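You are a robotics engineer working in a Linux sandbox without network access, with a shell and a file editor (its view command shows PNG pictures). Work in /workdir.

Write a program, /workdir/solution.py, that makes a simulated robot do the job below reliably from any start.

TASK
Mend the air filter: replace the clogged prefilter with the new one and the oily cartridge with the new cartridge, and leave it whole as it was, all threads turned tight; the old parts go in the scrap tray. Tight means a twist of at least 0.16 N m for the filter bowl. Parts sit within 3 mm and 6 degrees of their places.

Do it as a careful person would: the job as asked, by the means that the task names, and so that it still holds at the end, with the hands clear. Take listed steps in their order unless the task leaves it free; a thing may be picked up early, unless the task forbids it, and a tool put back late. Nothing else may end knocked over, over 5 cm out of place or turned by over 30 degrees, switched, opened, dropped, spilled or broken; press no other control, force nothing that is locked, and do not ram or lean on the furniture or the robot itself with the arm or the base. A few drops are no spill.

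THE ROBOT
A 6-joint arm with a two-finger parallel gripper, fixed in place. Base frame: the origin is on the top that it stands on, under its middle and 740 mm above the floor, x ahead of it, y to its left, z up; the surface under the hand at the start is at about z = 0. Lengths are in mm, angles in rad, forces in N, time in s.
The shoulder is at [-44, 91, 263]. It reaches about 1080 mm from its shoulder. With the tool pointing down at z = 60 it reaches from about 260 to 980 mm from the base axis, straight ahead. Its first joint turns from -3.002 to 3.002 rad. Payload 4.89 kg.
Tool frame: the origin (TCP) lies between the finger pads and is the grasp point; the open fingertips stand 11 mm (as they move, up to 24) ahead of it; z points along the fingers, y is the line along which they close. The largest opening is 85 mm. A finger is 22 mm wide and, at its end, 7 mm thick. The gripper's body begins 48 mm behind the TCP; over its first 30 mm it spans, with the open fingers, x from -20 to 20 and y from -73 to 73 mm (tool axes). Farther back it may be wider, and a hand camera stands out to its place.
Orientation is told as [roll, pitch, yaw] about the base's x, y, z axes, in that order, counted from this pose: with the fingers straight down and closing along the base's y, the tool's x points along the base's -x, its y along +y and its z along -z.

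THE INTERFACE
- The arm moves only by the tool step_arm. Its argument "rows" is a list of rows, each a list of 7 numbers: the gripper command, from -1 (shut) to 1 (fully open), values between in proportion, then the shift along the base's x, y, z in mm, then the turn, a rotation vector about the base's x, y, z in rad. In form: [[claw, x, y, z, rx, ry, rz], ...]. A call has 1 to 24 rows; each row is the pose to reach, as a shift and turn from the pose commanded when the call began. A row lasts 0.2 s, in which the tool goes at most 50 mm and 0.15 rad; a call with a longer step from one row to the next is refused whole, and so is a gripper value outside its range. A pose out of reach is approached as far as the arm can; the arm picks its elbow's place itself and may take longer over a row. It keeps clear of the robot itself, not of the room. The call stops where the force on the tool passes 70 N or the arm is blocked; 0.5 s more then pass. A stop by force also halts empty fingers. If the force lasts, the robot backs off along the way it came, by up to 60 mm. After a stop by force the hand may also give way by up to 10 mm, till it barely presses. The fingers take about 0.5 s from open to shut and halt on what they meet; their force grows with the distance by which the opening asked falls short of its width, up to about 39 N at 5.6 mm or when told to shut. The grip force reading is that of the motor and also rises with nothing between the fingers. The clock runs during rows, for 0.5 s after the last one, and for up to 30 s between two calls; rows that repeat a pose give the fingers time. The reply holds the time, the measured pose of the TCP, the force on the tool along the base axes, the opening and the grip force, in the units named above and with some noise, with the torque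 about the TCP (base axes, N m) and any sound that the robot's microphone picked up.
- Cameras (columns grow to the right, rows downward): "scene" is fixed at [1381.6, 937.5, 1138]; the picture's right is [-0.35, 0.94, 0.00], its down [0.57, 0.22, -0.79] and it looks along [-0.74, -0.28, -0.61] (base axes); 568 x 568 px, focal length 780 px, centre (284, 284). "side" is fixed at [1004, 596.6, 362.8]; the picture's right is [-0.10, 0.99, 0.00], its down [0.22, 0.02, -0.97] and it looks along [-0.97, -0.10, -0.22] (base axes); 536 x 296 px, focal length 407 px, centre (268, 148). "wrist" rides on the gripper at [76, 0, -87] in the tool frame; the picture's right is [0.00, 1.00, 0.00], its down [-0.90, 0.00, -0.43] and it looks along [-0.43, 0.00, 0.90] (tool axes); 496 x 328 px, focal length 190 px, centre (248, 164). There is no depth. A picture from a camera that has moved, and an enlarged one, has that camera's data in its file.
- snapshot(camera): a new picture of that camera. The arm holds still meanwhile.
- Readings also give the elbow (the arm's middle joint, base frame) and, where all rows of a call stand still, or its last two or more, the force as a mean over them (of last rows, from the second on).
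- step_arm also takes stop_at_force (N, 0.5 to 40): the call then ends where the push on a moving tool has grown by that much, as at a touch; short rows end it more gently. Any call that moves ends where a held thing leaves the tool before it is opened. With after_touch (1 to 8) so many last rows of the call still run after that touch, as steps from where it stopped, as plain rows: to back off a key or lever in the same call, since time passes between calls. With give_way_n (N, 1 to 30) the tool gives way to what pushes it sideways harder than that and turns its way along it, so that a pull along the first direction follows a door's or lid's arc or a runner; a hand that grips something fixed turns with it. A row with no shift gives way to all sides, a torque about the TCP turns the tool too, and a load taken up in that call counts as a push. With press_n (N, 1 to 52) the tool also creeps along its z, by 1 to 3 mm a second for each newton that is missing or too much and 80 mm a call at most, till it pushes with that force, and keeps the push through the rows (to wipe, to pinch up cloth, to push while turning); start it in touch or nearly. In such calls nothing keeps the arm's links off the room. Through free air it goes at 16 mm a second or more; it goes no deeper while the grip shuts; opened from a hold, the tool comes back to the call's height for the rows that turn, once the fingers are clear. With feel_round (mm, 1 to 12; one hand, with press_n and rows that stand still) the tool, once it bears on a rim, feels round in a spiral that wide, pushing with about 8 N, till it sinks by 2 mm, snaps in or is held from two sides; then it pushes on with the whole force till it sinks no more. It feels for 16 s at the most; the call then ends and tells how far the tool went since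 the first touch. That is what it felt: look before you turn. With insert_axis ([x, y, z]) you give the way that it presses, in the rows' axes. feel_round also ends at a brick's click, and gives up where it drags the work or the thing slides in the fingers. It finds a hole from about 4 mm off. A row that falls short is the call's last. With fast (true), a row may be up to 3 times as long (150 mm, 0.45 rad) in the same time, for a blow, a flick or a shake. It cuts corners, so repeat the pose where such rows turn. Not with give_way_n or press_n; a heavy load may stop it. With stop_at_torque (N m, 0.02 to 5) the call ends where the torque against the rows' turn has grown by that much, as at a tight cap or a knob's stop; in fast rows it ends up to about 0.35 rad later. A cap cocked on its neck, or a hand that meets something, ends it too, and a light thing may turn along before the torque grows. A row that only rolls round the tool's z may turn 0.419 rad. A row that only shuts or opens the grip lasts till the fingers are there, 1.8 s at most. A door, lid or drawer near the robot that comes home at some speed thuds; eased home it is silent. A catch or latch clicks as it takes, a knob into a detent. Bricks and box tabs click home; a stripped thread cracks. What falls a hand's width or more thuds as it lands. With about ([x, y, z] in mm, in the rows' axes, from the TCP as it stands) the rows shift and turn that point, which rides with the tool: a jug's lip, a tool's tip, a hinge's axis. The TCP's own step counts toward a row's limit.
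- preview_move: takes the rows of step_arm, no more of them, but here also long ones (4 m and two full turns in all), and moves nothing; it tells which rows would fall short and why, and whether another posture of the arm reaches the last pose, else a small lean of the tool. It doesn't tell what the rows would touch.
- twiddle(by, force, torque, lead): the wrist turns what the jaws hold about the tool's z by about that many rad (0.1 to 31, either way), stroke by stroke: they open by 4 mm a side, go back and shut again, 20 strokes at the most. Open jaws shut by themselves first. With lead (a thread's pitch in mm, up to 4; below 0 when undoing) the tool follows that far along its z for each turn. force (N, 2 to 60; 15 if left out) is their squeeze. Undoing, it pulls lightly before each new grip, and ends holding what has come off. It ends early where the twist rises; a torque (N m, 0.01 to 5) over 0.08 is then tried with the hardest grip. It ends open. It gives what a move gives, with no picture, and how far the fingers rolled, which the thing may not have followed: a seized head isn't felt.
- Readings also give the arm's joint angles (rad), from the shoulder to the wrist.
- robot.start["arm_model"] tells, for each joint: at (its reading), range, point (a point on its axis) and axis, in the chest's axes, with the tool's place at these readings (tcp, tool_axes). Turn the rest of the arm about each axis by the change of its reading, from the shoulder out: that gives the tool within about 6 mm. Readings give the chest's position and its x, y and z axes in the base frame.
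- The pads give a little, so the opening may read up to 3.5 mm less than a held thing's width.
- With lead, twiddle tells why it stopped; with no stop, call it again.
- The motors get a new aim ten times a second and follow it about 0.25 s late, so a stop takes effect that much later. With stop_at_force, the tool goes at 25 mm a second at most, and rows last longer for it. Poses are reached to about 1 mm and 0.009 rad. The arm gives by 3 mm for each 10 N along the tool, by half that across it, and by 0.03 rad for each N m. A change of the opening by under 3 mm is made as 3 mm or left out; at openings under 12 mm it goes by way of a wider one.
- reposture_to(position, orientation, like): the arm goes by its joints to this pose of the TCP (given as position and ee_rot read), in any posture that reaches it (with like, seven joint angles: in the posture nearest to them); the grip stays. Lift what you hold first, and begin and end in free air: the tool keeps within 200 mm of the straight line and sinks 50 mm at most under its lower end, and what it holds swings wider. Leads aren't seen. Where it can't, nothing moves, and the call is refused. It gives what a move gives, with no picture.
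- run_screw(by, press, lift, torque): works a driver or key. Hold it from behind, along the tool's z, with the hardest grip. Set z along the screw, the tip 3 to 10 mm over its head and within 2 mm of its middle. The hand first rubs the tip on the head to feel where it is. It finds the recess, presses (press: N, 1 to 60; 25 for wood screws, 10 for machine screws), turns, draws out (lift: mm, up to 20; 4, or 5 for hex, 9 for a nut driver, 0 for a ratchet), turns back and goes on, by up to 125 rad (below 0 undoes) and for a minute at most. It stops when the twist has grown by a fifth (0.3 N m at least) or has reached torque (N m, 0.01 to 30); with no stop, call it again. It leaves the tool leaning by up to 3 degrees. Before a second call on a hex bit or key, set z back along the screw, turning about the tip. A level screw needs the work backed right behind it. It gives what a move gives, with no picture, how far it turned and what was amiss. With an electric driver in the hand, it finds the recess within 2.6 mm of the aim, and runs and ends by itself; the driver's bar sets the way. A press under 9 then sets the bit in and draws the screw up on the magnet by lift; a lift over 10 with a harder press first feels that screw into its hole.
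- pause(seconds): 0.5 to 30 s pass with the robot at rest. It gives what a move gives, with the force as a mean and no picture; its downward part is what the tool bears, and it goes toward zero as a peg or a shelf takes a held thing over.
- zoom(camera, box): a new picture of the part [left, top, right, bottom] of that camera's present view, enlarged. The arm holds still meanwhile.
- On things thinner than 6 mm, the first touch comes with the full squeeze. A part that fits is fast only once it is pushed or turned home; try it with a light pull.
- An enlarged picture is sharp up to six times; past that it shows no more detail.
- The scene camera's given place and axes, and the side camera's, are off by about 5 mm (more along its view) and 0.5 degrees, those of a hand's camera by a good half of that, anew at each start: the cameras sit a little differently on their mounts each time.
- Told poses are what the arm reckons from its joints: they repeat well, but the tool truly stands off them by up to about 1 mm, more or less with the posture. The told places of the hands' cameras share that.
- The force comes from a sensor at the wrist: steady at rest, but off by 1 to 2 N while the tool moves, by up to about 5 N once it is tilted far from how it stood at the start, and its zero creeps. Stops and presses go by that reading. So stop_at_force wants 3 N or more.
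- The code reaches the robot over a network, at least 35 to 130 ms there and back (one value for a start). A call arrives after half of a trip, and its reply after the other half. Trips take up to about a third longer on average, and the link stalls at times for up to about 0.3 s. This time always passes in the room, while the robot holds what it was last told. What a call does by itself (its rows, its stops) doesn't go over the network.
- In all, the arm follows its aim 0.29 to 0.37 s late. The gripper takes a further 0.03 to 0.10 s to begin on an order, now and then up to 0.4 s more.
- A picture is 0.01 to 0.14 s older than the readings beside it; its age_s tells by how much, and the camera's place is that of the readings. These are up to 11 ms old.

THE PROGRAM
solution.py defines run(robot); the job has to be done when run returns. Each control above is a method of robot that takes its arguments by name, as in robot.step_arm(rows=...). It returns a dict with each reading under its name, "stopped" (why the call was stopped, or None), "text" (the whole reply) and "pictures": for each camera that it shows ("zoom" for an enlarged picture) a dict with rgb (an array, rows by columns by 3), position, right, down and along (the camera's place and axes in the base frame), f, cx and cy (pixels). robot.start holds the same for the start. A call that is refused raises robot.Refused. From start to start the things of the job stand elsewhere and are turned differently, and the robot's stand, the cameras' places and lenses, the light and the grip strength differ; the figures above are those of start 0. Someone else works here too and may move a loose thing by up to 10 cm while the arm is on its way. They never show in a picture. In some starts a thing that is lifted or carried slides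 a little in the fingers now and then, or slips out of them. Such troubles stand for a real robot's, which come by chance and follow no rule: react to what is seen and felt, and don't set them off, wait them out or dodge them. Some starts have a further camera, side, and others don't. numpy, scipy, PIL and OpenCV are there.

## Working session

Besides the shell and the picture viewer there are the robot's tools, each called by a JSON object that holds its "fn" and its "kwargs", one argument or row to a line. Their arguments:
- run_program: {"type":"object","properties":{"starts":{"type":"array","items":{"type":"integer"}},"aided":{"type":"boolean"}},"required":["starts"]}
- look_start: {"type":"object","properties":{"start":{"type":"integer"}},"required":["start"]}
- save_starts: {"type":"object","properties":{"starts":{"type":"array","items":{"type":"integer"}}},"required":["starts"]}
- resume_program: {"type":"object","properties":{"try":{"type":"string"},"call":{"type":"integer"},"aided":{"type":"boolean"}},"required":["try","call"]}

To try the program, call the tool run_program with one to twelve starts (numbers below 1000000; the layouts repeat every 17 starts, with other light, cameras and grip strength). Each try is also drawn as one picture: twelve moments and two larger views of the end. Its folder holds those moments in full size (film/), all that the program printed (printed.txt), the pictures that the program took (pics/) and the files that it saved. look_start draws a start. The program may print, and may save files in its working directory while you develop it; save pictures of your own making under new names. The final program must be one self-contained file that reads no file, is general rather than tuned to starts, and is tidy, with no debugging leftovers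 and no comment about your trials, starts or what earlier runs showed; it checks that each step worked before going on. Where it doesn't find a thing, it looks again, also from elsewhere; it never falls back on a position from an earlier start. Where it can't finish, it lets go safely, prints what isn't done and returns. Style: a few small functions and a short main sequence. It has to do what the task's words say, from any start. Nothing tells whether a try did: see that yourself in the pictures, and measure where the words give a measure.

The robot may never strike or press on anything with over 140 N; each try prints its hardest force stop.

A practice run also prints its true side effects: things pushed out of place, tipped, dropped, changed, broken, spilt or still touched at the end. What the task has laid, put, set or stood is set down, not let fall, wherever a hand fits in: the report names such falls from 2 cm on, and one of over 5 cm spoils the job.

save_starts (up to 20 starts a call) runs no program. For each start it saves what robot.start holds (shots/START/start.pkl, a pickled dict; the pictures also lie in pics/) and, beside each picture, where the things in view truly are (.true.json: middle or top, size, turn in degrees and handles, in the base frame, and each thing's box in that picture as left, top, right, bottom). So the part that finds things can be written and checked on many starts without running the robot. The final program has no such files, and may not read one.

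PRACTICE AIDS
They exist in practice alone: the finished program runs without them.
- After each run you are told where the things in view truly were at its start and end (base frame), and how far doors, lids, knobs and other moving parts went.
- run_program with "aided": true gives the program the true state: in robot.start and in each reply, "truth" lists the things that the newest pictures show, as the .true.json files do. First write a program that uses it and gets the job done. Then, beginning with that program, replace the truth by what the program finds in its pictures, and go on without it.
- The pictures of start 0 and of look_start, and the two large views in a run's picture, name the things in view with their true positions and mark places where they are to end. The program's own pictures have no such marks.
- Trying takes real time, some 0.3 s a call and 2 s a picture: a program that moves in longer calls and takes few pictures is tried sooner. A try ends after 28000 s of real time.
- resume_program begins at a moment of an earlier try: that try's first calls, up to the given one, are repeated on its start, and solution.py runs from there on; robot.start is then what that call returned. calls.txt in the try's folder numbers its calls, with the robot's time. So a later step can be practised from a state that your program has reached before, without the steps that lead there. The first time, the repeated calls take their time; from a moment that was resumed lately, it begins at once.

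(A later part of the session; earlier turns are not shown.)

```bash
cd /workdir && ls && wc -l sol.py && sed -n 1,380p sol.py
```

```text
__pycache__
aided.py
brown.py
chk.py
data.py
dev.py
drop.py
ed.py
eng.py
ex.py
held.py
mont.py
mounts.pkl
pics
pulls.py
rep.py
runs
shots
show.py
sol.py
sol_v1.py
solution.py
start0
t1.py
t2.py
t3.py
t4.py
t5.py
t6.py
t7.py
t8.py
1012 sol.py
"""Mend the air filter.

At each of its two posts the bowl, the baffle and the old element are taken off, the old
element goes in the scrap tray, and the post is rebuilt with the new element.
Lengths are in mm, angles in rad, forces in N, twists in N m.
"""
import math
from dataclasses import dataclass

import cv2
import numpy as np
from scipy.optimize import least_squares
from scipy.spatial.transform import Rotation

UP = np.array([0.0, 0.0, 1.0])
FLAT = np.array([1.0, 1.0, 0.0])

BOARD_Z, TRAY_FLOOR_Z, TRAY_RIM_Z, BLOCK_Z = 6, 10, 34, 56
CLEAR_Z = 165           # what is carried at this height passes over the bowls
SURVEY_Z = 340
FINGERTIPS = 24         # how far they stand ahead of the grasp point
WRIST_LIMIT = 2.85
MOST_LEAN = 1.25        # of the hand, close above the board
POST_SPACING = 84
THREAD_PITCH = 2
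TIGHT = 0.28
SEEN = 0.33             # least outline score of a thing that is really there
PLAIN = 0.45            # and the score that leaves no doubt
CELL = 2                # size of a map cell
TRIES = 6
YAWS = np.linspace(0, 2 * math.pi, 32, endpoint=False)

# Shapes are stacks of cylinders: (radius, bottom, top).
BOSS = [(21, 56, 65)]
POST = [(4.9, 65, 106.4), (3.75, 108, 108)]
DRAIN = [(6.4, 80.6, 86.8), (3.9, 87.9, 95)]
RING = [(26.4, 14.2, 14.2), (22.6, 14.2, 14.2)]
BAFFLE = [(17.1, 0, 2), (10.35, 2, 13)]
ELEMENT = [(13, 0, 34), (6.3, 34, 34)]

# Colours are log ratios to the board's: (darkest, lightest, red/green, green/blue, tolerance).
BOARD_RGB = np.array([145.0, 128.0, 101.0])
TAN = (-0.5, 0.3, 0.0, 0.0, 0.11)
GREY = (-0.3, 0.25, -0.15, -0.2, 0.11)
BLUE = (-0.9, 0.2, -0.43, -0.53, 0.2)
TRAY_RED = (-1.3, 0.4, 0.72, -0.11, 0.33)
RED = (-0.9, 0.1, 0.84, -0.12, 0.22)
WHITE = (0.25, 1.0, -0.12, -0.14, 0.11)
BROWN = (-0.9, -0.1, 0.3, 0.19, 0.15)
BLACK = (-1.4, -0.5, -0.03, -0.16, 0.13)
SLATE = (-1.2, -0.35, -0.13, -0.2, 0.11)
BRASS = (-1.6, 0.8, 0.1, 0.58, 0.44)


class Setback(Exception):
    """A step did not work out and has to be tried again."""


@dataclass(eq=False)
class Part:
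    name: str
    shape: list
    colour: tuple
    patch: tuple                # radius and height of the patch that shows the colour
    radius: float
    height: float
    seat: float                 # height of its foot when it is home on the post
    grip: float                 # height of the grasp point over its foot
    width: float                # between the fingers
    fallen: tuple = None        # slope of its axis and height of its foot when it lies on its side
    place: np.ndarray = None    # of its foot; None while that is not known
    axis: np.ndarray = None     # from its foot to its top
    on_post: bool = False

    @property
    def stands(self):
        return self.axis[2] > 0.9


@dataclass(eq=False)
class Station:
    post: np.ndarray
    yaw: float                  # keeps the hand's camera on the side away from the other post
    bowl: Part
    baffle: Part
    old: Part
    new: Part

    def shape(self, also=None):
        """What shows of the post with the parts that are on it, and also with this one."""
        fitted = [part for part in (self.old, self.new, self.baffle, self.bowl) if part.on_post or part is also]
        if self.bowl in fitted:
            return raised(self.bowl.shape, self.bowl.seat)
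        stack = BOSS if self.baffle in fitted else BOSS + POST
        return stack + [piece for part in fitted for piece in raised(part.shape, part.seat)]


def make_station(post, other_post, old, new):
    def element(name, colour):
        return Part(name, ELEMENT, colour, (13, 20), 13, 34, seat=65, grip=33, width=26, fallen=(0, 12.5))

    bowl = Part("bowl", DRAIN + RING, BRASS, (6, 88), 27, 95, seat=56, grip=58, width=46.5, fallen=(-0.07, 28))
    baffle = Part("baffle", BAFFLE, SLATE, (15, 6), 17, 15, seat=99, grip=28, width=20.7)
    station = Station(post, bearing(other_post - post), bowl, baffle, element(*old), element(*new))
    station.bowl.on_post = station.baffle.on_post = station.old.on_post = True
    return station


# ---------------------------------------------------------------- geometry

def wrap(angle):
    return (angle + math.pi) % (2 * math.pi) - math.pi


def bearing(vector):
    return math.atan2(vector[1], vector[0])


def heading(angle):
    return np.array([math.cos(angle), math.sin(angle), 0.0])


def apart(a, b):
    """Distance in plan."""
    return np.linalg.norm((a - b)[..., :2], axis=-1)


def grid(centre, half, step):
    """A level square of points round the centre."""
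    line = np.arange(-half, half + step / 2, step)
    x, y = np.meshgrid(line, line)
    return centre + np.stack([x, y, 0 * x], axis=-1)


def ring_mean(image, inner, outer):
    """The mean of the image over a ring round each cell; radii in cells."""
    distance = apart(grid(0 * UP, math.ceil(outer), 1), 0 * UP)
    ring = ((distance >= inner) & (distance <= outer)).astype(np.float32)
    return cv2.filter2D(image.astype(np.float32), -1, ring / ring.sum(), borderType=cv2.BORDER_CONSTANT)


def patch_at(mask, weight):
    """The connected patch of the mask that gathers the most weight."""
    count, labels = cv2.connectedComponents(mask.astype(np.uint8))
    sums = np.bincount(labels.ravel(), (weight * mask).ravel(), count)
    return mask & (labels == sums.argmax())


def rectangle(points):
    """Centre, long axis and sides of the smallest rectangle round the points."""
    centre, sides, degrees = cv2.minAreaRect(points[:, :2].astype(np.float32))
    angle = math.radians(degrees + 90 * (sides[0] < sides[1]))
    return np.array([*centre, 0.0]), heading(angle), sorted(sides, reverse=True)


def attitude(pose):
    return Rotation.from_euler("xyz", pose[3:])


def turn_between(start, end):
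    """The rotation vector from one pose to another; it may be longer than half a turn."""
    *axis, cosine = (attitude(end) * attitude(start).inv()).as_quat()
    sine = np.linalg.norm(axis)
    return np.array(axis) * 2 * math.atan2(sine, cosine) / max(sine, 1e-9)


def hand_pose(point, offset, yaw, lean=0.0):
    """The pose that puts an offset, given in the hand's frame, at the point."""
    pose = np.r_[point, 0, lean, yaw]
    pose[:3] -= attitude(pose).apply(offset)
    return pose


def at_height(pose, z):
    return np.r_[pose[:2], z, pose[3:]]


def raised(shape, by):
    return [(radius, bottom + by, top + by) for radius, bottom, top in shape]


# ---------------------------------------------------------------- pictures

class View:
    """A picture with its camera; mount corrects the camera's told place and axes."""

    def __init__(self, picture, mount, board_rgb):
        self.rgb = picture["rgb"].astype(np.float32)
        self.focal = picture["f"]
        self.middle = np.array([picture["cx"], picture["cy"]]) - 0.5
        self.told_eye = np.array(picture["position"], float)
        self.told_axes = np.array([picture[key] for key in ("right", "down", "along")], float)
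        self.board_rgb = board_rgb
        self.slopes = {}
        self.set_mount(mount)

    def set_mount(self, mount):
        self.eye = self.told_eye + mount[:3] @ self.told_axes
        self.axes = Rotation.from_rotvec(mount[3:]).as_matrix() @ self.told_axes

    def project(self, points):
        local = (points - self.eye) @ self.axes.T
        return self.middle + self.focal * local[..., :2] / np.maximum(local[..., 2:], 1.0)

    def point_at(self, pixel, z):
        ray = (pixel - self.middle) / self.focal @ self.axes[:2] + self.axes[2]
        return self.eye + ray * (z - self.eye[2]) / ray[2]

    def sample(self, image, points):
        at = self.project(points).astype(np.float32)
        return cv2.remap(image, at[..., 0], at[..., 1], cv2.INTER_LINEAR)

    def shows(self, colour, points):
        """Which points of a 2-D array have this colour."""
        darkest, lightest, red, yellow, tolerance = colour
        tone = np.log((self.sample(self.rgb, points) + 8) / (self.board_rgb + 8))
        light = tone.mean(axis=-1)
        off = np.hypot(tone[..., 0] - tone[..., 1] - red, tone[..., 1] - tone[..., 2] - yellow)
        return (darkest < light) & (light < lightest) & (off < tolerance)

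    def edges(self, points, normals, blur):
        """How clearly (0 to 1) an edge with the given normal runs through each point."""
        if blur not in self.slopes:
            soft = cv2.GaussianBlur(self.rgb, (0, 0), blur)
            self.slopes[blur] = [cv2.Sobel(soft, -1, i, 1 - i) * blur * 0.31 for i in (1, 0)]
        gx, gy = (self.sample(slope, points) for slope in self.slopes[blur])
        across = np.linalg.norm(gx * normals[:, :1] + gy * normals[:, 1:], axis=-1)
        along = np.linalg.norm(gx * normals[:, 1:] - gy * normals[:, :1], axis=-1)
        step = np.maximum(across - 0.7 * along, 0)
        return step / (step + 30)


def contours(shape, eye):
    """Points and tangents of the rims and flanks of an upright shape at the origin."""
    points, tangents = [], []
    distance = math.hypot(*eye[:2])
    for radius, bottom, top in shape:
        round_it = np.linspace(0, 2 * math.pi, int(24 + 2.5 * radius), endpoint=False)
        for z in {bottom, top}:
            points += [radius * heading(a) + z * UP for a in round_it]
            tangents += [heading(a + math.pi / 2) for a in round_it]
        if distance > radius and top > bottom:
            count = int((top - bottom) * distance / math.hypot(distance, eye[2] - top) / 1.5) + 1
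            for side in (-1, 1):
                flank = radius * heading(bearing(eye) + side * math.acos(radius / distance))
                points += [flank + z * UP for z in np.linspace(bottom, top, count + 2)[1:-1]]
                tangents += [UP] * count
    return np.array(points), np.array(tangents)


def hidden(shape, points, eye):
    """Which points the shape itself hides from the eye."""
    rays = eye - points
    nearest = -(points * rays * FLAT).sum(axis=1) / (rays * rays * FLAT).sum(axis=1)
    covered = np.zeros(len(points), bool)
    for radius, bottom, top in shape:
        if top > bottom:
            ends = (np.array([[bottom + 0.05], [top - 0.05]]) - points[:, 2]) / rays[:, 2]
            enter, leave = np.sort(np.clip(ends, 0, 1), axis=0)
            closest = points + np.clip(nearest, enter, leave)[:, None] * rays
            covered |= (leave > enter) & (apart(closest, 0 * UP) < radius - 0.05)
    return covered


def outline(shape, view, foot, axis):
    """The visible outline of a shape: points in space and their normals in the picture."""
    side = np.cross(axis, UP) if abs(axis[2]) < 0.9 else np.cross([0, 1, 0], axis)
    side = side / np.linalg.norm(side)
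    frame = np.array([side, np.cross(axis, side), axis])
    eye = frame @ (view.eye - foot)
    points, tangents = contours(shape, eye)
    visible = ~hidden(shape, points, eye)
    points, tangents = points[visible] @ frame + foot, tangents[visible] @ frame
    runs = view.project(points + 0.1 * tangents) - view.project(points)
    runs /= np.linalg.norm(runs, axis=1, keepdims=True) + 1e-9
    return points, runs[:, ::-1] * [1, -1]


def fit(shape, view, foot, reach, axis=UP):
    """Slide the shape at its height until its outline lies on edges; give its foot and score."""
    scale = view.focal / np.linalg.norm(view.eye - foot - axis * shape[0][2])
    for half, step in ((reach, 0.7), (1.2, 0.2), (0.25, 0.05)):
        shifts = grid(0 * UP, half, step).reshape(-1, 1, 3)
        points, normals = outline(shape, view, foot, axis)
        blur = round(max(1.2, 0.7 * step * scale), 1)
        scores = view.edges(points + shifts, normals, blur).mean(axis=1)
        foot = foot + shifts[scores.argmax(), 0]
    return foot, scores.max()


def fit_fallen(part, view, patch, axis, reach, spread):
    """Fit a lying part, turned by up to spread about its patch; give its foot, score and axis."""
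    for turns in (np.arange(-spread, spread + 0.01, 0.2), np.linspace(-0.12, 0.12, 7)):
        fits = [(*fit(part.shape, view, patch - part.patch[1] * turned, reach, turned), turned)
                for turned in Rotation.from_rotvec(np.outer(turns, UP)).apply(axis)]
        foot, score, axis = max(fits, key=lambda found: found[1])
        patch, reach = foot + part.patch[1] * axis, 3
    return foot, score, axis


def redness(view, post):
    """How red the element on a post looks through its bowl."""
    turns = bearing(view.eye - post) + np.linspace(-0.8, 0.8, 9)
    flank = np.array([[post + 13 * heading(turn) + z * UP for turn in turns] for z in range(67, 84)])
    rgb = view.sample(view.rgb, flank) + 8
    return np.percentile(rgb[..., 0] / rgb[..., 1], 85)


def spot_head(view):
    """The middle of a blue block with board all round it, or None."""
    step = 5
    points = grid(0 * UP, 1000, step)
    blue = ring_mean(view.shows(BLUE, points + 40 * UP), 0, 70 / step)
    tan = ring_mean(view.shows(TAN[:4] + (0.15,), points + BOARD_Z * UP), 90 / step, 140 / step)
    score = blue * tan
    return points[score > 0.8 * score.max()].mean(axis=0) if score.max() > 0.06 else None


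def fit_mount(views, posts):
    """Find the camera's mount and the posts' places that agree best with the bowls' drains."""
    def unpack(values):
        return values[:6], np.c_[values[6:].reshape(2, 2), np.zeros(2)]

    def misfit(values):
        mount, places = unpack(values)
        for view in views:
            view.set_mount(mount)
        errors = [(view.point_at(pixel, height) - places[i])[:2] for view, i, pixel in sightings]
        return np.concatenate(errors + [0.05 * mount[:3], 30 * mount[3:]])

    height = BLOCK_Z + 88
    values = np.r_[np.zeros(6), posts[:, :2].ravel()]
    scales = [1] * 3 + [0.01] * 3 + [1] * 4
    for reach in (11, 3):
        sightings = [(view, i, view.project(fit(DRAIN, view, post + BLOCK_Z * UP, reach)[0] + 88 * UP))
                     for view in views for i, post in enumerate(unpack(values)[1])]
        values = least_squares(misfit, values, loss="soft_l1", f_scale=0.3, x_scale=scales).x
        error = np.abs(misfit(values)[:-6]).mean()
    return (*unpack(values), error)


# ---------------------------------------------------------------- the arm

class Arm:
    """Moves the hand. A pose is x, y, z, roll, lean, yaw; aim is the one last commanded.

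    In the hand's frame z runs back from the fingers, they close along y, and the camera is at -x.
    """

    def __init__(self, robot):
        self.robot, self.state = robot, robot.start
        self.aim = np.r_[self.state["position"], self.state["ee_rot"]]
        self.claw = 1.0
        self.held = None
        self.grasp = None       # the held part's foot in the hand's frame
        self.lean = 0.0         # the lean at which the held part is upright

    @property
    def position(self):
        return np.array(self.state["position"], float)

    @property
    def pose(self):
        return np.r_[self.position, self.aim[3:] + wrap(self.state["ee_rot"] - self.aim[3:])]

    @property
    def wrist(self):
        return self.state["joint angles"][-1]

    @property
    def lift(self):
        """The upward force on the hand."""
        return self.state["force"][2]

    def to_hand(self, point):
        return attitude(self.pose).inv().apply(point - self.position)

    def rows(self, poses):
        return [np.r_[self.claw, pose[:3] - self.aim[:3], turn_between(self.aim, pose)].tolist() for pose in poses]
```

```bash
cd /workdir && sed -n 380,760p sol.py
```

```text
    def step(self, poses, **options):
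        """One call through these poses; tells whether it ran to its end."""
        self.state = self.robot.step_arm(rows=self.rows(poses), **options)
        stopped = self.state["stopped"]
        short = any(key.startswith("out of reach") for key in self.state)
        self.aim = self.pose if short or (stopped and not options) else poses[-1].copy()
        if stopped or "press_n" in options:
            self.aim[2] = self.position[2]
        if self.held and self.state["grip_width"] < self.held.width - 6:
            part, self.held = self.held, None
            part.place, part.on_post = None, False
            raise Setback(f"the {part.name} slipped out of the fingers")
        if short:
            raise Setback("the arm cannot reach that far")
        return not stopped

    def move(self, way, speed=40, settle=1, **options):
        """Change the pose by so much, at most speed a row; tells whether the hand got there."""
        way = np.array(way, float)
        count = math.ceil(max(np.linalg.norm(way[:3]) / speed, np.linalg.norm(way[3:]) / 0.14, 1))
        poses = self.aim + np.outer(np.r_[1:count + 1, [count] * settle] / count, way)
        return all(self.step(poses[first:first + 20], **options) for first in range(0, len(poses), 20))

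    def wrist_for(self, pose):
        """About what the last joint's angle would be in that pose."""
        return wrap(self.wrist + bearing(pose) - bearing(self.aim) - pose[5] + self.aim[5])

    def way_to(self, pose):
        """The change of pose that leads there, turning the way that the wrist allows."""
        wrist = np.clip(self.wrist_for(pose), -WRIST_LIMIT - 0.1, WRIST_LIMIT + 0.1)
        return np.r_[(pose - self.aim)[:5], self.wrist + wrap(bearing(pose) - bearing(self.aim)) - wrist]

    def can_reach(self, pose):
        """Whether the hand can travel over that pose and go down to it."""
        way = self.way_to(pose)
        over = np.r_[way[:2], self.clear_height(pose) - self.aim[2], way[3:]]
        ways = [over * share for share in (0.25, 0.5, 0.75, 1)] + [way]
        return "every row is in reach" in self.robot.preview_move(rows=self.rows(self.aim + ways))

    def go(self, pose, speed=40):
        """Move through free air."""
        if not self.move(self.way_to(pose), speed, settle=3):
            raise Setback(f"the arm was stopped ({self.state['stopped']})")
        error = self.pose - self.aim
        self.aim += error * (0.3 if np.linalg.norm(error[:3]) < 1.3 else 1.0)

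    def clear_height(self, pose):
        """How high the hand travels to that pose: over everything on the board."""
        if max(abs(pose[4]), abs(self.aim[4])) > 0.3:
            return SURVEY_Z
        return CLEAR_Z + (self.held.grip if self.held else FINGERTIPS)

    def rise(self, z=0):
        z = max(z, self.clear_height(self.aim))
        if self.aim[2] < z - 2:
            self.go(at_height(self.aim, z), speed=20)

    def travel(self, pose):
        """Go over a pose at a safe height, or to it if it is higher."""
        z = max(pose[2], self.clear_height(pose))
        self.rise(z)
        self.go(at_height(pose, z))

    def touch(self, lowest, speed=2.5, force=4):
        """Lower the hand to that height; tells whether it met something on the way."""
        return not self.move([0, 0, lowest - self.aim[2], 0, 0, 0], speed, stop_at_force=force)

    def press(self, force, rows):
        self.step([self.aim] * rows, press_n=force)

    def open(self, width):
        self.held, self.claw = None, width / 42.5 - 1
        self.step([self.aim])

    def close_on(self, part):
        self.claw = -1.0
        self.step([self.aim])
        if abs(self.state["grip_width"] - part.width) > 4:
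            self.open(part.width + 16)
            raise Setback(f"the fingers missed the {part.name}")
        self.held, self.grasp, self.lean = part, -part.grip * UP, 0.0

    def screw(self, angle):
        """Turn what is held along its thread; a positive angle undoes it."""
        if not self.move([0, 0, THREAD_PITCH * angle / (2 * math.pi), 0, 0, angle]):
            raise Setback("the bowl is jammed")

    def rewind(self, wrist):
        """Turn the hand on the spot until its last joint has this angle."""
        if not self.move([0, 0, 0, 0, 0, self.wrist - wrist]):
            raise Setback("the hand cannot turn")


# ---------------------------------------------------------------- what is where

class Bench:
    """Looks at the work and keeps what is known about it."""

    def __init__(self, robot):
        self.robot, self.arm = robot, Arm(robot)
        self.mount, self.board_rgb = np.zeros(6), BOARD_RGB
        self.lens = self.view(robot.start["pictures"]["wrist"])
        self.lens_pose = self.arm.pose
        self.stations = []
        self.centre = self.along = None     # of the filter head
        self.cells = self.free = self.board = self.tray = None

    def view(self, picture):
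        return View(picture, self.mount, self.board_rgb)

    def snapshot(self, camera="wrist"):
        return self.view(self.robot.snapshot(camera=camera)["pictures"][camera])

    def close_up(self, point, half):
        """An enlarged picture from the hand that shows half mm round the point."""
        point = self.lens_pose[:3] + attitude(self.lens_pose).apply(self.arm.to_hand(point))
        size = np.array(self.lens.rgb.shape[1::-1])
        depth = (point - self.lens.eye) @ self.lens.axes[2]
        box = size * np.clip(half * self.lens.focal / depth / size[1], 1 / 12, 1 / 2)
        middle = np.clip(self.lens.project(point), box, size - box)
        corners = np.r_[middle - box, middle + box].astype(int).tolist()
        return self.view(self.robot.zoom(camera="wrist", box=corners)["pictures"]["zoom"])

    def sight(self, shape, foot, reach):
        """Look for an upright shape near that place; gives its foot, its score and the picture."""
        radii, bottoms, tops = np.array(shape).T
        low, high = bottoms.min(), tops.max()
        view = self.close_up(foot + (low + high) / 2 * UP, radii.max() + 0.3 * (high - low) + reach + 6)
        return (*fit(shape, view, foot, reach), view)

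    def guesses_at_head(self):
        """Places where the head seems to be, from the fixed cameras first and then from the hand."""
        cameras = [name for name in ("scene", "side", "wrist") if name in self.robot.start["pictures"]]
        start = self.arm.pose
        for swing in (0, 0.4, -0.4, 0.8, -0.8):
            if swing:
                self.look_down_on(Rotation.from_rotvec(swing * UP).apply(start[:3]), start[5] + swing)
            for camera in cameras:
                guess = spot_head(self.snapshot(camera))
                if guess is not None:
                    yield guess

    def look_down_on(self, point, yaw):
        """A picture with the hand's camera high above the point, if the arm gets there."""
        pose = hand_pose(point * FLAT + SURVEY_Z * UP, [-76, 0, 0], yaw)
        self.arm.rise(SURVEY_Z)
        if self.arm.can_reach(pose):
            self.arm.travel(pose)
        return self.snapshot()

    def measure_block(self, guess):
        """Set the head's middle and long axis from its blue block; tells whether it is there."""
        view = self.look_down_on(guess, self.arm.aim[5])
        points = grid(guess * FLAT + BLOCK_Z * UP, 150, CELL)
        blue = view.shows(BLUE, points)
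        blue &= ring_mean(blue, 0, 2) > 0.5
        blue &= patch_at(ring_mean(blue, 0, 26 / CELL) > 0.01, blue / (50 + apart(points, guess)))
        if blue.sum() * CELL ** 2 < 1500:
            return False
        self.centre, self.along, (length, width) = rectangle(points[blue])
        return 100 < length < 185 and 40 < width < 100

    def find_head(self):
        """Find the head, calibrate the hand's camera on it and tell its two posts apart."""
        for guess in self.guesses_at_head():
            if not (self.measure_block(guess) and self.measure_block(self.centre)):
                continue
            yaw = bearing(self.along * np.sign(self.along @ self.centre))
            views = []
            for z, turn in ((260, -1.57), (190, -1.57), (190, 0), (260, 0), (260, 1.57), (190, 1.57)):
                self.arm.travel(hand_pose(self.centre, -z * UP, yaw + turn))
                views.append(self.close_up(self.centre + 115 * UP, 70))
            posts = self.centre + np.outer([-0.5, 0.5], POST_SPACING * self.along)
            mount, posts, error = fit_mount(views, posts)
            if error < 0.5 and abs(apart(*posts) - POST_SPACING) < 2:
                break
        else:
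            raise Setback("the filter head was not found")
        self.mount, self.centre = mount, posts.mean(axis=0)
        around = grid(self.centre + BOARD_Z * UP, 130, 10)
        high = self.look_down_on(self.centre, self.arm.aim[5])
        self.board_rgb = np.median(high.sample(high.rgb, around)[high.shows(TAN[:4] + (0.15,), around)], axis=0)
        first, second = sorted(posts, key=lambda post: -sum(redness(view, post) for view in views))
        self.stations = [make_station(first, second, ("clogged prefilter", BROWN), ("new prefilter", WHITE)),
                         make_station(second, first, ("oily cartridge", BLACK), ("new cartridge", RED))]

    def overviews(self):
        """Pictures of the whole board from ever more places."""
        across = [bearing(self.along) + turn for turn in (1.57, -1.57)]
        for shift in (0, -170, 170):
            for yaw in sorted(across, key=lambda a: abs(wrap(a - self.arm.aim[5]))):
                yield self.look_down_on(self.centre + shift * self.along, yaw)

    def survey(self):
        """Map the board, the free room on it and the scrap tray."""
        self.cells = grid(self.centre, 500, CELL)
        near_head = apart(self.cells, self.centre) < 130
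        bare = np.zeros(near_head.shape, bool)
        tray = np.zeros(near_head.shape, bool)
        for count, view in enumerate(self.overviews()):
            bare |= ring_mean(view.shows(TAN, self.cells + BOARD_Z * UP), 0, 2) > 0.5
            tray = max(tray, patch_at(view.shows(TRAY_RED, self.cells + TRAY_RIM_Z * UP), 1.0), key=np.sum)
            if count and tray.sum() * CELL ** 2 > 7000:
                break
        else:
            raise Setback("the scrap tray was not found")
        self.free = patch_at(bare, near_head)
        self.board, self.tray = rectangle(self.cells[self.free]), rectangle(self.cells[tray])

    @staticmethod
    def outside(box, points):
        """How far the points lie outside a rectangle; below 0 inside it."""
        centre, along, (length, width) = box
        offset = (points - centre) * FLAT
        return np.maximum(np.abs(offset @ along) - length / 2, np.abs(offset @ np.cross(UP, along)) - width / 2)

    def floor_at(self, point):
        if self.outside(self.tray, point) < 0:
            return TRAY_FLOOR_Z
        return BOARD_Z if self.outside(self.board, point) < 0 else 0

    def parts(self):
        return [part for s in self.stations for part in (s.bowl, s.baffle, s.old, s.new)]

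    def room(self, points, but):
        """The level distance from each point to the nearest thing that stands as high."""
        z = points[..., 2]
        gaps = [np.where(z < top + 8, gap, np.inf) for gap, top in (
            (self.outside((self.centre, self.along, (170, 100)), points), 14),
            (self.outside((self.centre, self.along, (206, 56)), points), BLOCK_Z),
            (np.abs(self.outside(self.tray, points)) - 4, TRAY_RIM_Z))]
        pillars = [(s.post, 27, s.bowl.seat + s.bowl.height if s.bowl.on_post else 114) for s in self.stations]
        pillars += [(p.place + share * p.height * p.axis, p.radius, p.place[2] + p.height) for p in self.parts()
                    if p is not but and p.place is not None and not p.on_post for share in (0.2, 0.8)]
        gaps += [np.where(z < top + 8, apart(points, place) - radius, np.inf) for place, radius, top in pillars]
        gaps.append(20 + 0.5 * z - self.outside(self.board, points))    # things stand round the board
        return np.min(gaps, axis=0)

    def best_pose(self, part, poses):
        """Of these poses, one in reach with room for fingers, knuckles, camera and wrist."""
        half = part.width / 2 + 10
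        hand = [(x, side * y, z, 0) for side in (-1, 1) for x, y, z in (
            (-11, half + 10, -FINGERTIPS), (11, half + 10, -FINGERTIPS), (0, half + 20, 15), (0, half + 32, 32),
            (-50, 20, 65), (-95, 20, 65))]
        balls = np.array(hand + [(0, 0, z, 46 if z < 200 else 64) for z in range(100, 261, 32)])

        def room(pose):
            middles, radii = pose[:3] + attitude(pose).apply(balls[:, :3]), balls[:, 3]
            return (self.room(middles - np.outer(0.7 * radii, UP), part) - radii).min()

        def merit(pose):
            return min(room(pose), 25) - abs(self.arm.wrist_for(pose)) - 60 * abs(pose[4])

        roomy = [pose for pose in poses if room(pose) > -8]
        return next(filter(self.arm.can_reach, sorted(roomy, key=merit, reverse=True)), None)

    def free_spots(self, part, near):
        """Places on the board with room all round, the roomiest and nearest first."""
        bare = cv2.distanceTransform(self.free.astype(np.uint8), cv2.DIST_L2, 5) * CELL
        cells = self.cells + BOARD_Z * UP
        room = np.minimum(bare + 10, self.room(cells, part))
        usable = room > part.radius + 18
        cells, merit = cells[usable], np.minimum(room[usable], 65) - 0.06 * apart(cells[usable], near)
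        while len(cells):
            spot = cells[merit.argmax()]
            others = apart(cells, spot) > 25
            cells, merit = cells[others], merit[others]
            yield spot

    def candidates(self, view, part):
        """Pixels where a patch of the part's colour has bare ground round it, the best first."""
        radius, height = part.patch
        points = self.cells + (BOARD_Z + height) * UP
        coloured = view.shows(part.colour, points)
        ground = ~coloured & np.any([view.shows(colour, points) for colour in (TAN, GREY, TRAY_RED)], axis=0)
        score = (ring_mean(coloured, 0, radius / CELL) * ring_mean(ground, (radius + 8) / CELL, (radius + 20) / CELL)
                 * np.exp(-np.maximum(self.outside(self.board, points), 0) / 150))
        score[self.outside((self.centre, self.along, (170, 60)), points) < 0] = 0
        for _ in range(4):
            if score.max() > 0.12:
                point = points.reshape(-1, 3)[score.argmax()]
                score[apart(points, point) < 25] = 0
                yield view.project(point)

    def accept(self, part, view, foot, score, axis):
        """Take a fit for the part's place if it is clear, beside the head and of the right colour."""
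        radius, height = part.patch
        coloured = view.shows(part.colour, grid(foot + height * axis, 0.7 * radius, 1)).mean() > 0.3
        beside = self.outside((self.centre, self.along, (190, 56)), foot) > part.radius - 5
        part.place, part.axis = (foot, axis) if score > SEEN and coloured and beside else (None, None)
        return part.place is not None

    def confirm(self, part, reach):
        """Measure a loose part's place anew from where the hand is."""
        if part.stands:
            foot, score, view = self.sight(part.shape, part.place, reach)
            found = foot, score, UP
        else:
            view = self.close_up(part.place + part.height / 2 * part.axis, 0.6 * part.height + reach)
            found = fit_fallen(part, view, part.place + part.patch[1] * part.axis, part.axis, reach, 0.2)
        if not self.accept(part, view, *found):
            raise Setback(f"the {part.name} is not where it was")

    def examine(self, part, overview, pixel):
        """Look closely at a patch of the overview; tells whether it is the part, standing or fallen."""
        def patch_over_floor(height):
            return overview.point_at(pixel, self.floor_at(overview.point_at(pixel, BOARD_Z + height)) + height)

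        foot, score, view = self.sight(part.shape, patch_over_floor(part.patch[1]) - part.patch[1] * UP, 8)
        found = foot, score, UP
        if score < PLAIN and part.fallen:
            slope, height = part.fallen
            patch = patch_over_floor(height + slope * part.patch[1])
            wider = self.close_up(patch, part.height + 10)
            fallen = fit_fallen(part, wider, patch, heading(0) + slope * UP, 7, math.pi)
            if fallen[1] > score:
                view, found = wider, fallen
        return self.accept(part, view, *found)

    def locate(self, station, part):
        """Find a part whose place is not known: round the head, or else fallen on its post."""
        if part.place is not None or part.on_post or part is self.arm.held:
            return
        for view in self.overviews():
            if any(self.examine(part, view, pixel) for pixel in self.candidates(view, part)):
                return
        self.arm.travel(hand_pose(station.post, 0 * UP, station.yaw))
        without, with_it = (self.sight(station.shape(also), station.post, 8)[1] for also in (None, part))
        if with_it < max(without + 0.04, SEEN):
            raise Setback(f"the {part.name} was not found")
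        part.on_post = True

    def sight_post(self, station):
        """Go over a post and measure its place by what is on it."""
        for _ in range(2):
            self.arm.travel(hand_pose(station.post, 0 * UP, station.yaw))
            post, score, _ = self.sight(station.shape(), station.post, 8)
            if score > SEEN:
                station.post = post
                return
            self.follow_head()
        raise Setback("the post does not look as it should")

    def follow_head(self):
        """Find the posts afresh after the head has shifted."""
        if self.measure_block(self.centre):
            for station in self.stations:
                inward = self.along * np.sign(self.along @ heading(station.yaw))
                station.post, station.yaw = self.centre - POST_SPACING / 2 * inward, bearing(inward)

    def sight_held(self):
        """The upright held part's foot in the hand's frame, and its score."""
        arm = self.arm
        foot, score, _ = self.sight(arm.held.shape, arm.position + attitude(arm.pose).apply(arm.grasp), 4)
        return arm.to_hand(foot), score


# ---------------------------------------------------------------- taking and setting down

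def pull_test(arm, slack):
    """Lift a little; tells whether what is held comes along. If not, the hand goes back."""
    start = arm.aim[2]
    for _ in range(3):
        arm.move([0, 0, 1.5, 0, 0, 0])
        if slack - arm.lift > 4:
            arm.move([0, 0, start - arm.aim[2], 0, 0, 0])
            return False
    return True


def unscrew(arm, bowl):
    for stroke in range(TRIES):
        if stroke:
            arm.open(bowl.width + 12)
            arm.rewind(WRIST_LIMIT)
        slack = arm.lift
        arm.close_on(bowl)
        if stroke:
            arm.screw(arm.wrist + WRIST_LIMIT)
        if pull_test(arm, slack):
```

```bash
cd /workdir && sed -n 760,1200p sol.py; cat dev.py; cat ed.py; cat rep.py
```

```text
        if pull_test(arm, slack):
            return
    raise Setback("the bowl does not come off")


def pull_off(arm, part):
    """Draw a part up until it gives way, without lifting the head."""
    slack = arm.lift
    arm.close_on(part)
    start = arm.position[2]
    for _ in range(9):
        arm.move([0, 0, 2, 0, 0, 0], speed=1)
        if arm.position[2] > start + 5:
            break
    if slack - arm.lift > 4:
        arm.move([0, 0, start - arm.aim[2], 0, 0, 0], speed=2)
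        raise Setback(f"the {part.name} does not come off")


def take_from_post(bench, station, part):
    arm = bench.arm
    arm.rise()
    arm.open(part.width + 20)
    bench.sight_post(station)
    arm.go(hand_pose(station.post, -(part.seat + part.height + FINGERTIPS + 4) * UP, station.yaw))
    if arm.touch(part.seat + part.grip, speed=5, force=8):
        raise Setback(f"the fingers met something beside the {part.name}")
    (unscrew if part is station.bowl else pull_off)(arm, part)
    part.on_post = False


def grip_pose(part, yaw, lean):
    """The pose in which a loose part is gripped; a lying one leaves no choice of yaw or lean."""
    if part.stands:
        return hand_pose(part.place + 8 * UP, (8 - part.grip) * UP, yaw, lean)
    middle, floor = part.place + part.height / 2 * part.axis, part.place[2] - part.fallen[1]
    return np.r_[middle[:2], floor + FINGERTIPS + 2, 0, 0, bearing(-part.axis)]


def take_from_bench(bench, part):
    """Grip a loose part, with a small lean if the arm needs one to get at it."""
    arm = bench.arm
    arm.rise()
    arm.open(part.width + 20)
    choices = [(yaw, lean) for yaw in YAWS for lean in (0, -0.25, 0.25)] if part.stands else [(0, 0)]
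    pose = bench.best_pose(part, [grip_pose(part, *choice) for choice in choices])
    if pose is None:
        part.place = None
        raise Setback(f"the hand cannot get at the {part.name}")
    arm.travel(pose)
    for reach in (12, 3):
        bench.confirm(part, reach)
        pose = grip_pose(part, pose[5], pose[4])
        arm.go(at_height(pose, pose[2] + part.height + FINGERTIPS + 12 - part.grip))
    foot, part.place = part.place, None
    if arm.touch(pose[2], speed=5, force=8):
        raise Setback(f"the fingers met something beside the {part.name}")
    arm.close_on(part)
    arm.grasp, arm.lean = arm.to_hand(foot), pose[4] + math.acos(part.axis[2])


def pick_up(bench, station, part):
    """Get the part into the hand, wherever it is."""
    bench.locate(station, part)
    if part.on_post:
        take_from_post(bench, station, part)
    elif part is not bench.arm.held:
        take_from_bench(bench, part)


def set_down(arm, spot, pose):
    """Stand the held part at the spot, by touch, and draw the hand clear."""
    part = arm.held
    arm.travel(pose)
    arm.go(at_height(pose, pose[2] + 22))
    if not arm.touch(pose[2] - 14):
        raise Setback(f"there is no floor under the {part.name}")
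    arm.open(part.width + 16)
    part.place, part.axis = spot, UP
    arm.rise()


def pose_over(bench, spot, floor_colour):
    """Carry the held part over a spot; gives the pose that stands it there, if the spot is bare.

    A hand that has to lean far leans away from the base, so that the arm's wrist stays high.
    """
    arm, part = bench.arm, bench.arm.held
    lean = min(arm.lean, MOST_LEAN)
    yaws = [yaw for yaw in YAWS if lean < 0.3 or abs(wrap(yaw - bearing(spot))) < 0.9]
    pose = bench.best_pose(part, [hand_pose(spot, arm.grasp, yaw, lean) for yaw in yaws])
    if pose is None:
        return None
    arm.travel(np.r_[pose[:4], min(lean, 0.25), pose[5]])
    bare = bench.snapshot().shows(floor_colour, grid(spot, part.radius, CELL)).mean() > 0.9
    return pose if bare else None


def park(bench, near):
    """Stand the held part on a bare piece of the board."""
    for spot in bench.free_spots(bench.arm.held, near):
        pose = pose_over(bench, spot, TAN)
        if pose is not None:
            return set_down(bench.arm, spot, pose)
    raise Setback(f"there is no room for the {bench.arm.held.name}")


# ---------------------------------------------------------------- the steps of the job

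def put_aside(bench, station, part):
    pick_up(bench, station, part)
    park(bench, station.post)


def fetch(bench, station, part):
    """Take a fresh grip on the part, standing it up first if it lies or the hand had to lean."""
    for _ in range(TRIES):
        if bench.arm.held:
            park(bench, station.post)
        pick_up(bench, station, part)
        if not bench.arm.lean:
            return
    raise Setback(f"the {part.name} cannot be gripped squarely")


def scrap(bench, station, part):
    bench.locate(station, part)
    if part.place is not None and bench.outside(bench.tray, part.place) < 0:
        return None
    fetch(bench, station, part)
    centre, along, _ = bench.tray
    for shift in (-22, 22, 0):
        spot = centre + shift * along + TRAY_FLOOR_Z * UP
        if all(apart(spot, p.place) > 35 for p in bench.parts() if p.place is not None and p is not part):
            pose = pose_over(bench, spot, TRAY_RED)
            if pose is not None:
                return set_down(bench.arm, spot, pose)
    bench.survey()
    raise Setback("found no room in the scrap tray")


def slide_on(arm, element):
    home = element.seat + element.grip
    if not arm.touch(home - 5, force=5) or arm.position[2] > home + 25:
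        raise Setback(f"the {element.name} missed the post")
    if arm.position[2] > home + 2:
        arm.press(15, rows=10)
        arm.press(2, rows=5)
    if abs(arm.position[2] - home) > 2.5:
        raise Setback(f"the {element.name} does not go home")


def snap_on(arm, baffle):
    home = baffle.seat + baffle.grip
    if not arm.touch(home - 3, speed=1.5) or arm.position[2] > home + 4.5:
        raise Setback("the baffle missed the post")
    for force in (30, 42):
        arm.press(force, rows=10)
        snapped = "snap" in str(arm.state.get("heard"))
        arm.press(2, rows=5)
        if snapped or arm.position[2] < home:
            return
    raise Setback("the baffle does not snap on")


def screw_on(arm, bowl):
    home, slack = bowl.seat + bowl.grip, arm.state["torque"][2]
    if not arm.touch(home, speed=1.5) or arm.position[2] > home + 8:
        raise Setback("the bowl missed its thread")
    bowl.on_post = True
    turned = twist = 0
    while twist < TIGHT and turned < 25:
        angle = 0.3 if twist < 0.1 else 0.04
        if arm.wrist + angle > WRIST_LIMIT:
            arm.open(bowl.width + 12)
            arm.rewind(-WRIST_LIMIT)
            slack = arm.state["torque"][2]
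            arm.close_on(bowl)
        arm.screw(-angle)
        turned += angle
        twist = max(twist, arm.state["torque"][2] - slack)
    if twist < TIGHT or turned < 10:
        raise Setback("the bowl does not screw down")


def mount(bench, station, part):
    """Fetch a part, line it up with the post and fit it."""
    arm = bench.arm
    fetch(bench, station, part)
    gripped, clarity = bench.sight_held()
    bench.sight_post(station)
    carried, score = bench.sight_held()
    if apart(carried, gripped) > 1.8 or apart(gripped, 0 * UP) > 3 or score < max(0.5 * clarity, 0.2):
        raise Setback(f"the {part.name} sits askew in the fingers")
    arm.grasp = (gripped + carried) / 2
    arm.go(hand_pose(station.post + 118 * UP, arm.grasp, arm.aim[5]))
    if part is station.bowl:
        screw_on(arm, part)
    else:
        (snap_on if part is station.baffle else slide_on)(arm, part)
    arm.open(part.width + 14)
    part.on_post = True
    arm.rise()


def look_round(bench):
    bench.survey()
    for station in bench.stations:
        station.new.place = None
        bench.locate(station, station.new)


def attempt(step, bench, *arguments):
    """Run a step, and again after each setback, up to TRIES times."""
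    for tries_left in reversed(range(TRIES)):
        try:
            return step(bench, *arguments)
        except Setback as setback:
            held = bench.arm.held
            if held and held.on_post:
                bench.arm.open(held.width + 12)
            if not tries_left:
                raise
            print(f"Trying again: {setback}.")


def let_go(bench):
    """Stand whatever is held on the board and take the hand out of the way."""
    try:
        if bench.arm.held:
            park(bench, bench.centre)
        bench.arm.rise()
    except (Setback, bench.robot.Refused) as problem:
        print(f"The hand could not be cleared: {problem}.")


def run(robot):
    bench = Bench(robot)
    to_do = ["replace the prefilter", "replace the cartridge"]
    try:
        attempt(Bench.find_head, bench)
        for station in bench.stations:
            attempt(look_round, bench)
            attempt(put_aside, bench, station, station.bowl)
            attempt(put_aside, bench, station, station.baffle)
            attempt(scrap, bench, station, station.old)
            for part in (station.new, station.baffle, station.bowl):
                attempt(mount, bench, station, part)
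            to_do.pop(0)
        bench.arm.rise(SURVEY_Z)
    except (Setback, robot.Refused) as problem:
        let_go(bench)
        print(f"Stopped, because {problem}. Not done: {', '.join(to_do)}.")
import sys,os,shutil,traceback,importlib.util,pickle,builtins
import numpy as np, cv2
spec=importlib.util.spec_from_file_location('sol','/workdir/sol.py'); sol=importlib.util.module_from_spec(spec); sys.modules['sol']=sol; spec.loader.exec_module(sol)
np.set_printoptions(precision=2,suppress=True,linewidth=200)
F=open('out.txt','w')
def log(*a): builtins.print(*a,file=F,flush=True)
def stack(n=2): 
    fs=[f.name for f in traceback.extract_stack() if f.filename.endswith('sol.py') and f.name not in('step','move','<genexpr>','attempt','run')]
    return '>'.join(fs)
ST=dict(n=0,truth=[],pics=[],t=0)
DROPS=[]; NDROP=0; SEED=0
class Proxy:
    def __init__(s,r): s.r=r; s.start=r.start; s.Refused=r.Refused
    def __getattr__(s,name):
        def call(**k):
            if name=='step_arm' and DROPS and k['rows'][0][0]==-1 and len(k['rows'])>5 and len(k)==1 and stack().endswith(('travel>go','rise>go')) and ST['held']():
                ST['carry']=ST.get('carry',0)+1
                if ST['carry'] in DROPS:
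                    rows=[list(r) for r in k['rows']]; i=int(RNG.integers(1,len(rows)-4))
                    for r in rows[i:i+2]: r[0]=(ST['held']().width+14)/42.5-1
                    k['rows']=rows+[rows[-1]]*3; sol.print('FORCED DROP',ST['held']().name,stack().split('>')[-3:])
            o=getattr(s.r,name)(**k); ST['n']+=1
            if 'truth' in o and name!='step_arm': ST['truth']=o['truth']
            if name=='step_arm':
                ST['t']=o['time_s']
                log(ST['n'],'M',stack(),len(k['rows']),{a:b for a,b in k.items() if a!='rows'} or '','t',o['time_s'],o['position'],o['ee_rot'],'F',o['force'],'T',o['torque'][2],'w',o['grip_width'],'j',o['joint angles'][-1],('STOP '+o['stopped'][:70]) if o['stopped'] else '',o.get('heard',''),'SHORT' if any(x.startswith('out of reach') for x in o) else '')
            elif name=='preview_move':
                if 'every row is in reach' not in o: log(ST['n'],'V',stack(),o['text'][:90])
            else:
                p=list(o['pictures'].values())[0]; ST['pics'].append(dict(n=ST['n'],tag=stack(),pic=p,truth=o.get('truth')))
                if name=='snapshot': log(ST['n'],'P',stack())
            return o
        return call
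def wrapfit():
    old=sol.Bench.sight
    def sight(self,shape,foot,reach,*a,**k):
        f,sc,v=r=old(self,shape,foot,reach,*a,**k)
        ST['pics'][-1].update(shape=shape,guess=foot,foot=f,score=sc,mount=self.mount,board=self.board_rgb,args=(a,k))
        near=[t for t in ST['truth'] if 'centre' in t]
        t=min(near,key=lambda t:np.linalg.norm((np.array(t['centre'])-f)[:2])) if near else None
        log(ST['n'],'S',stack(),'foot',f,'moved',(f-foot)[:2],'score %.2f'%sc,t and (t['name'],(f-np.array(t['centre']))[:2],t['tilt']))
        return r
    sol.Bench.sight=sight
    ff=sol.fit_fallen
    def fit_fallen(part,view,*a):
        f,sc,ax=r=ff(part,view,*a); ST['pics'][-1].update(shape=part.shape,foot=f,score=sc,mount=np.zeros(6),board=view.board_rgb,args=((ax,),{}),eye=view.eye,axes=view.axes)
        c=f+ax*part.height/2; near=[t for t in ST['truth'] if 'centre' in t]
        t=min(near,key=lambda t:np.linalg.norm((np.array(t['centre'])-c)[:2])) if near else None
        log(ST['n'],'L',stack(),'foot',f,'axis',ax,'score %.2f'%sc,t and (t['name'],(c-np.array(t['centre'])),t['tilt']))
        return r
    sol.fit_fallen=fit_fallen
    for name in ('fit_mount','rectangle','spot_head'):
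        def mk(name,o):
            def w(*a):
                r=o(*a); log('  ',name,' '.join(str(np.round(x,3 if name=='fit_mount' else 1).tolist()) for x in r) if r is not None else None); return r
            return w
        setattr(sol,name,mk(name,getattr(sol,name)))
    def pr(*a):
        builtins.print(ST['n'],*a); log(ST['n'],'SAY',*a)
    sol.print=pr
def run(robot):
    global RNG
    wrapfit(); RNG=np.random.default_rng(int(robot.start['pictures']['scene']['f']*1000)%99991+SEED)
    DROPS.extend(RNG.choice(np.arange(1,27),NDROP,replace=False).tolist())
    init=sol.Arm.__init__
    def ini(self,r): init(self,r); ST['held']=lambda: self.held
    sol.Arm.__init__=ini
    try: sol.run(Proxy(robot))
    finally:
        builtins.print('calls',ST['n'],'t',ST['t'])
        pickle.dump(ST['pics'],open('log.pkl','wb'))
s=open('/workdir/sol.py').read()
def rep(a,b):
    global s
    assert s.count(a)==1,(s.count(a),a)
    s=s.replace(a,b)
def between(a,b,new):
    global s
    i=s.index(a); j=s.index(b,i); s=s[:i]+new+s[j:]
def save(): open('/workdir/sol.py','w').write(s); compile(s,'sol','exec')
import sys,glob,re,numpy as np,collections
S=collections.defaultdict(list)
for d in sorted(glob.glob(f'runs/{sys.argv[1]}_start*')):
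    L=open(d+'/out.txt').read().split('\n'); o=[]
    for i,l in enumerate(L):
        m=re.match(r'\d+ S (\S+) foot.*moved \[(.*?)\] score (\S+) (.*)',l)
        if m: S[re.sub(r'.*?>(examine|locate|confirm|sight_post|sight_held).*',r'\1',m[1])].append(float(m[3]))
        if 'fit_mount' in l: o.append('cal '+l.split()[-1])
        if 'screw_on>screw' in l and 'screw_on' not in L[i+1]: o.append('T'+re.search(r' T (\S+)',l)[1])
        if re.search(r'(screw_on|slide_on|snap_on)>touch.*STOP',l):
            f=eval(re.search(r' F (\[.*?\])',l)[1]); z=eval(re.search(r't [\d.]+ (\[.*?\])',l)[1])[2]; o.append('%s z%.0f f%.1f'%(re.search(r'(\w+)_on',l)[1][:2],z,np.hypot(*f[:2])))
        if 'snap' in l.split(' j ')[-1] and ' M ' in l: o.append('!')
        if 'SHORT' in l: o.append('SHORT')
    print(d[9:],' '.join(o))
for k,v in S.items(): v=np.array(v); print(k,len(v),'low',np.sort(v[v<.3])[::-1][:6],'ok',np.sort(v[v>=.3])[:6],np.median(v))
```

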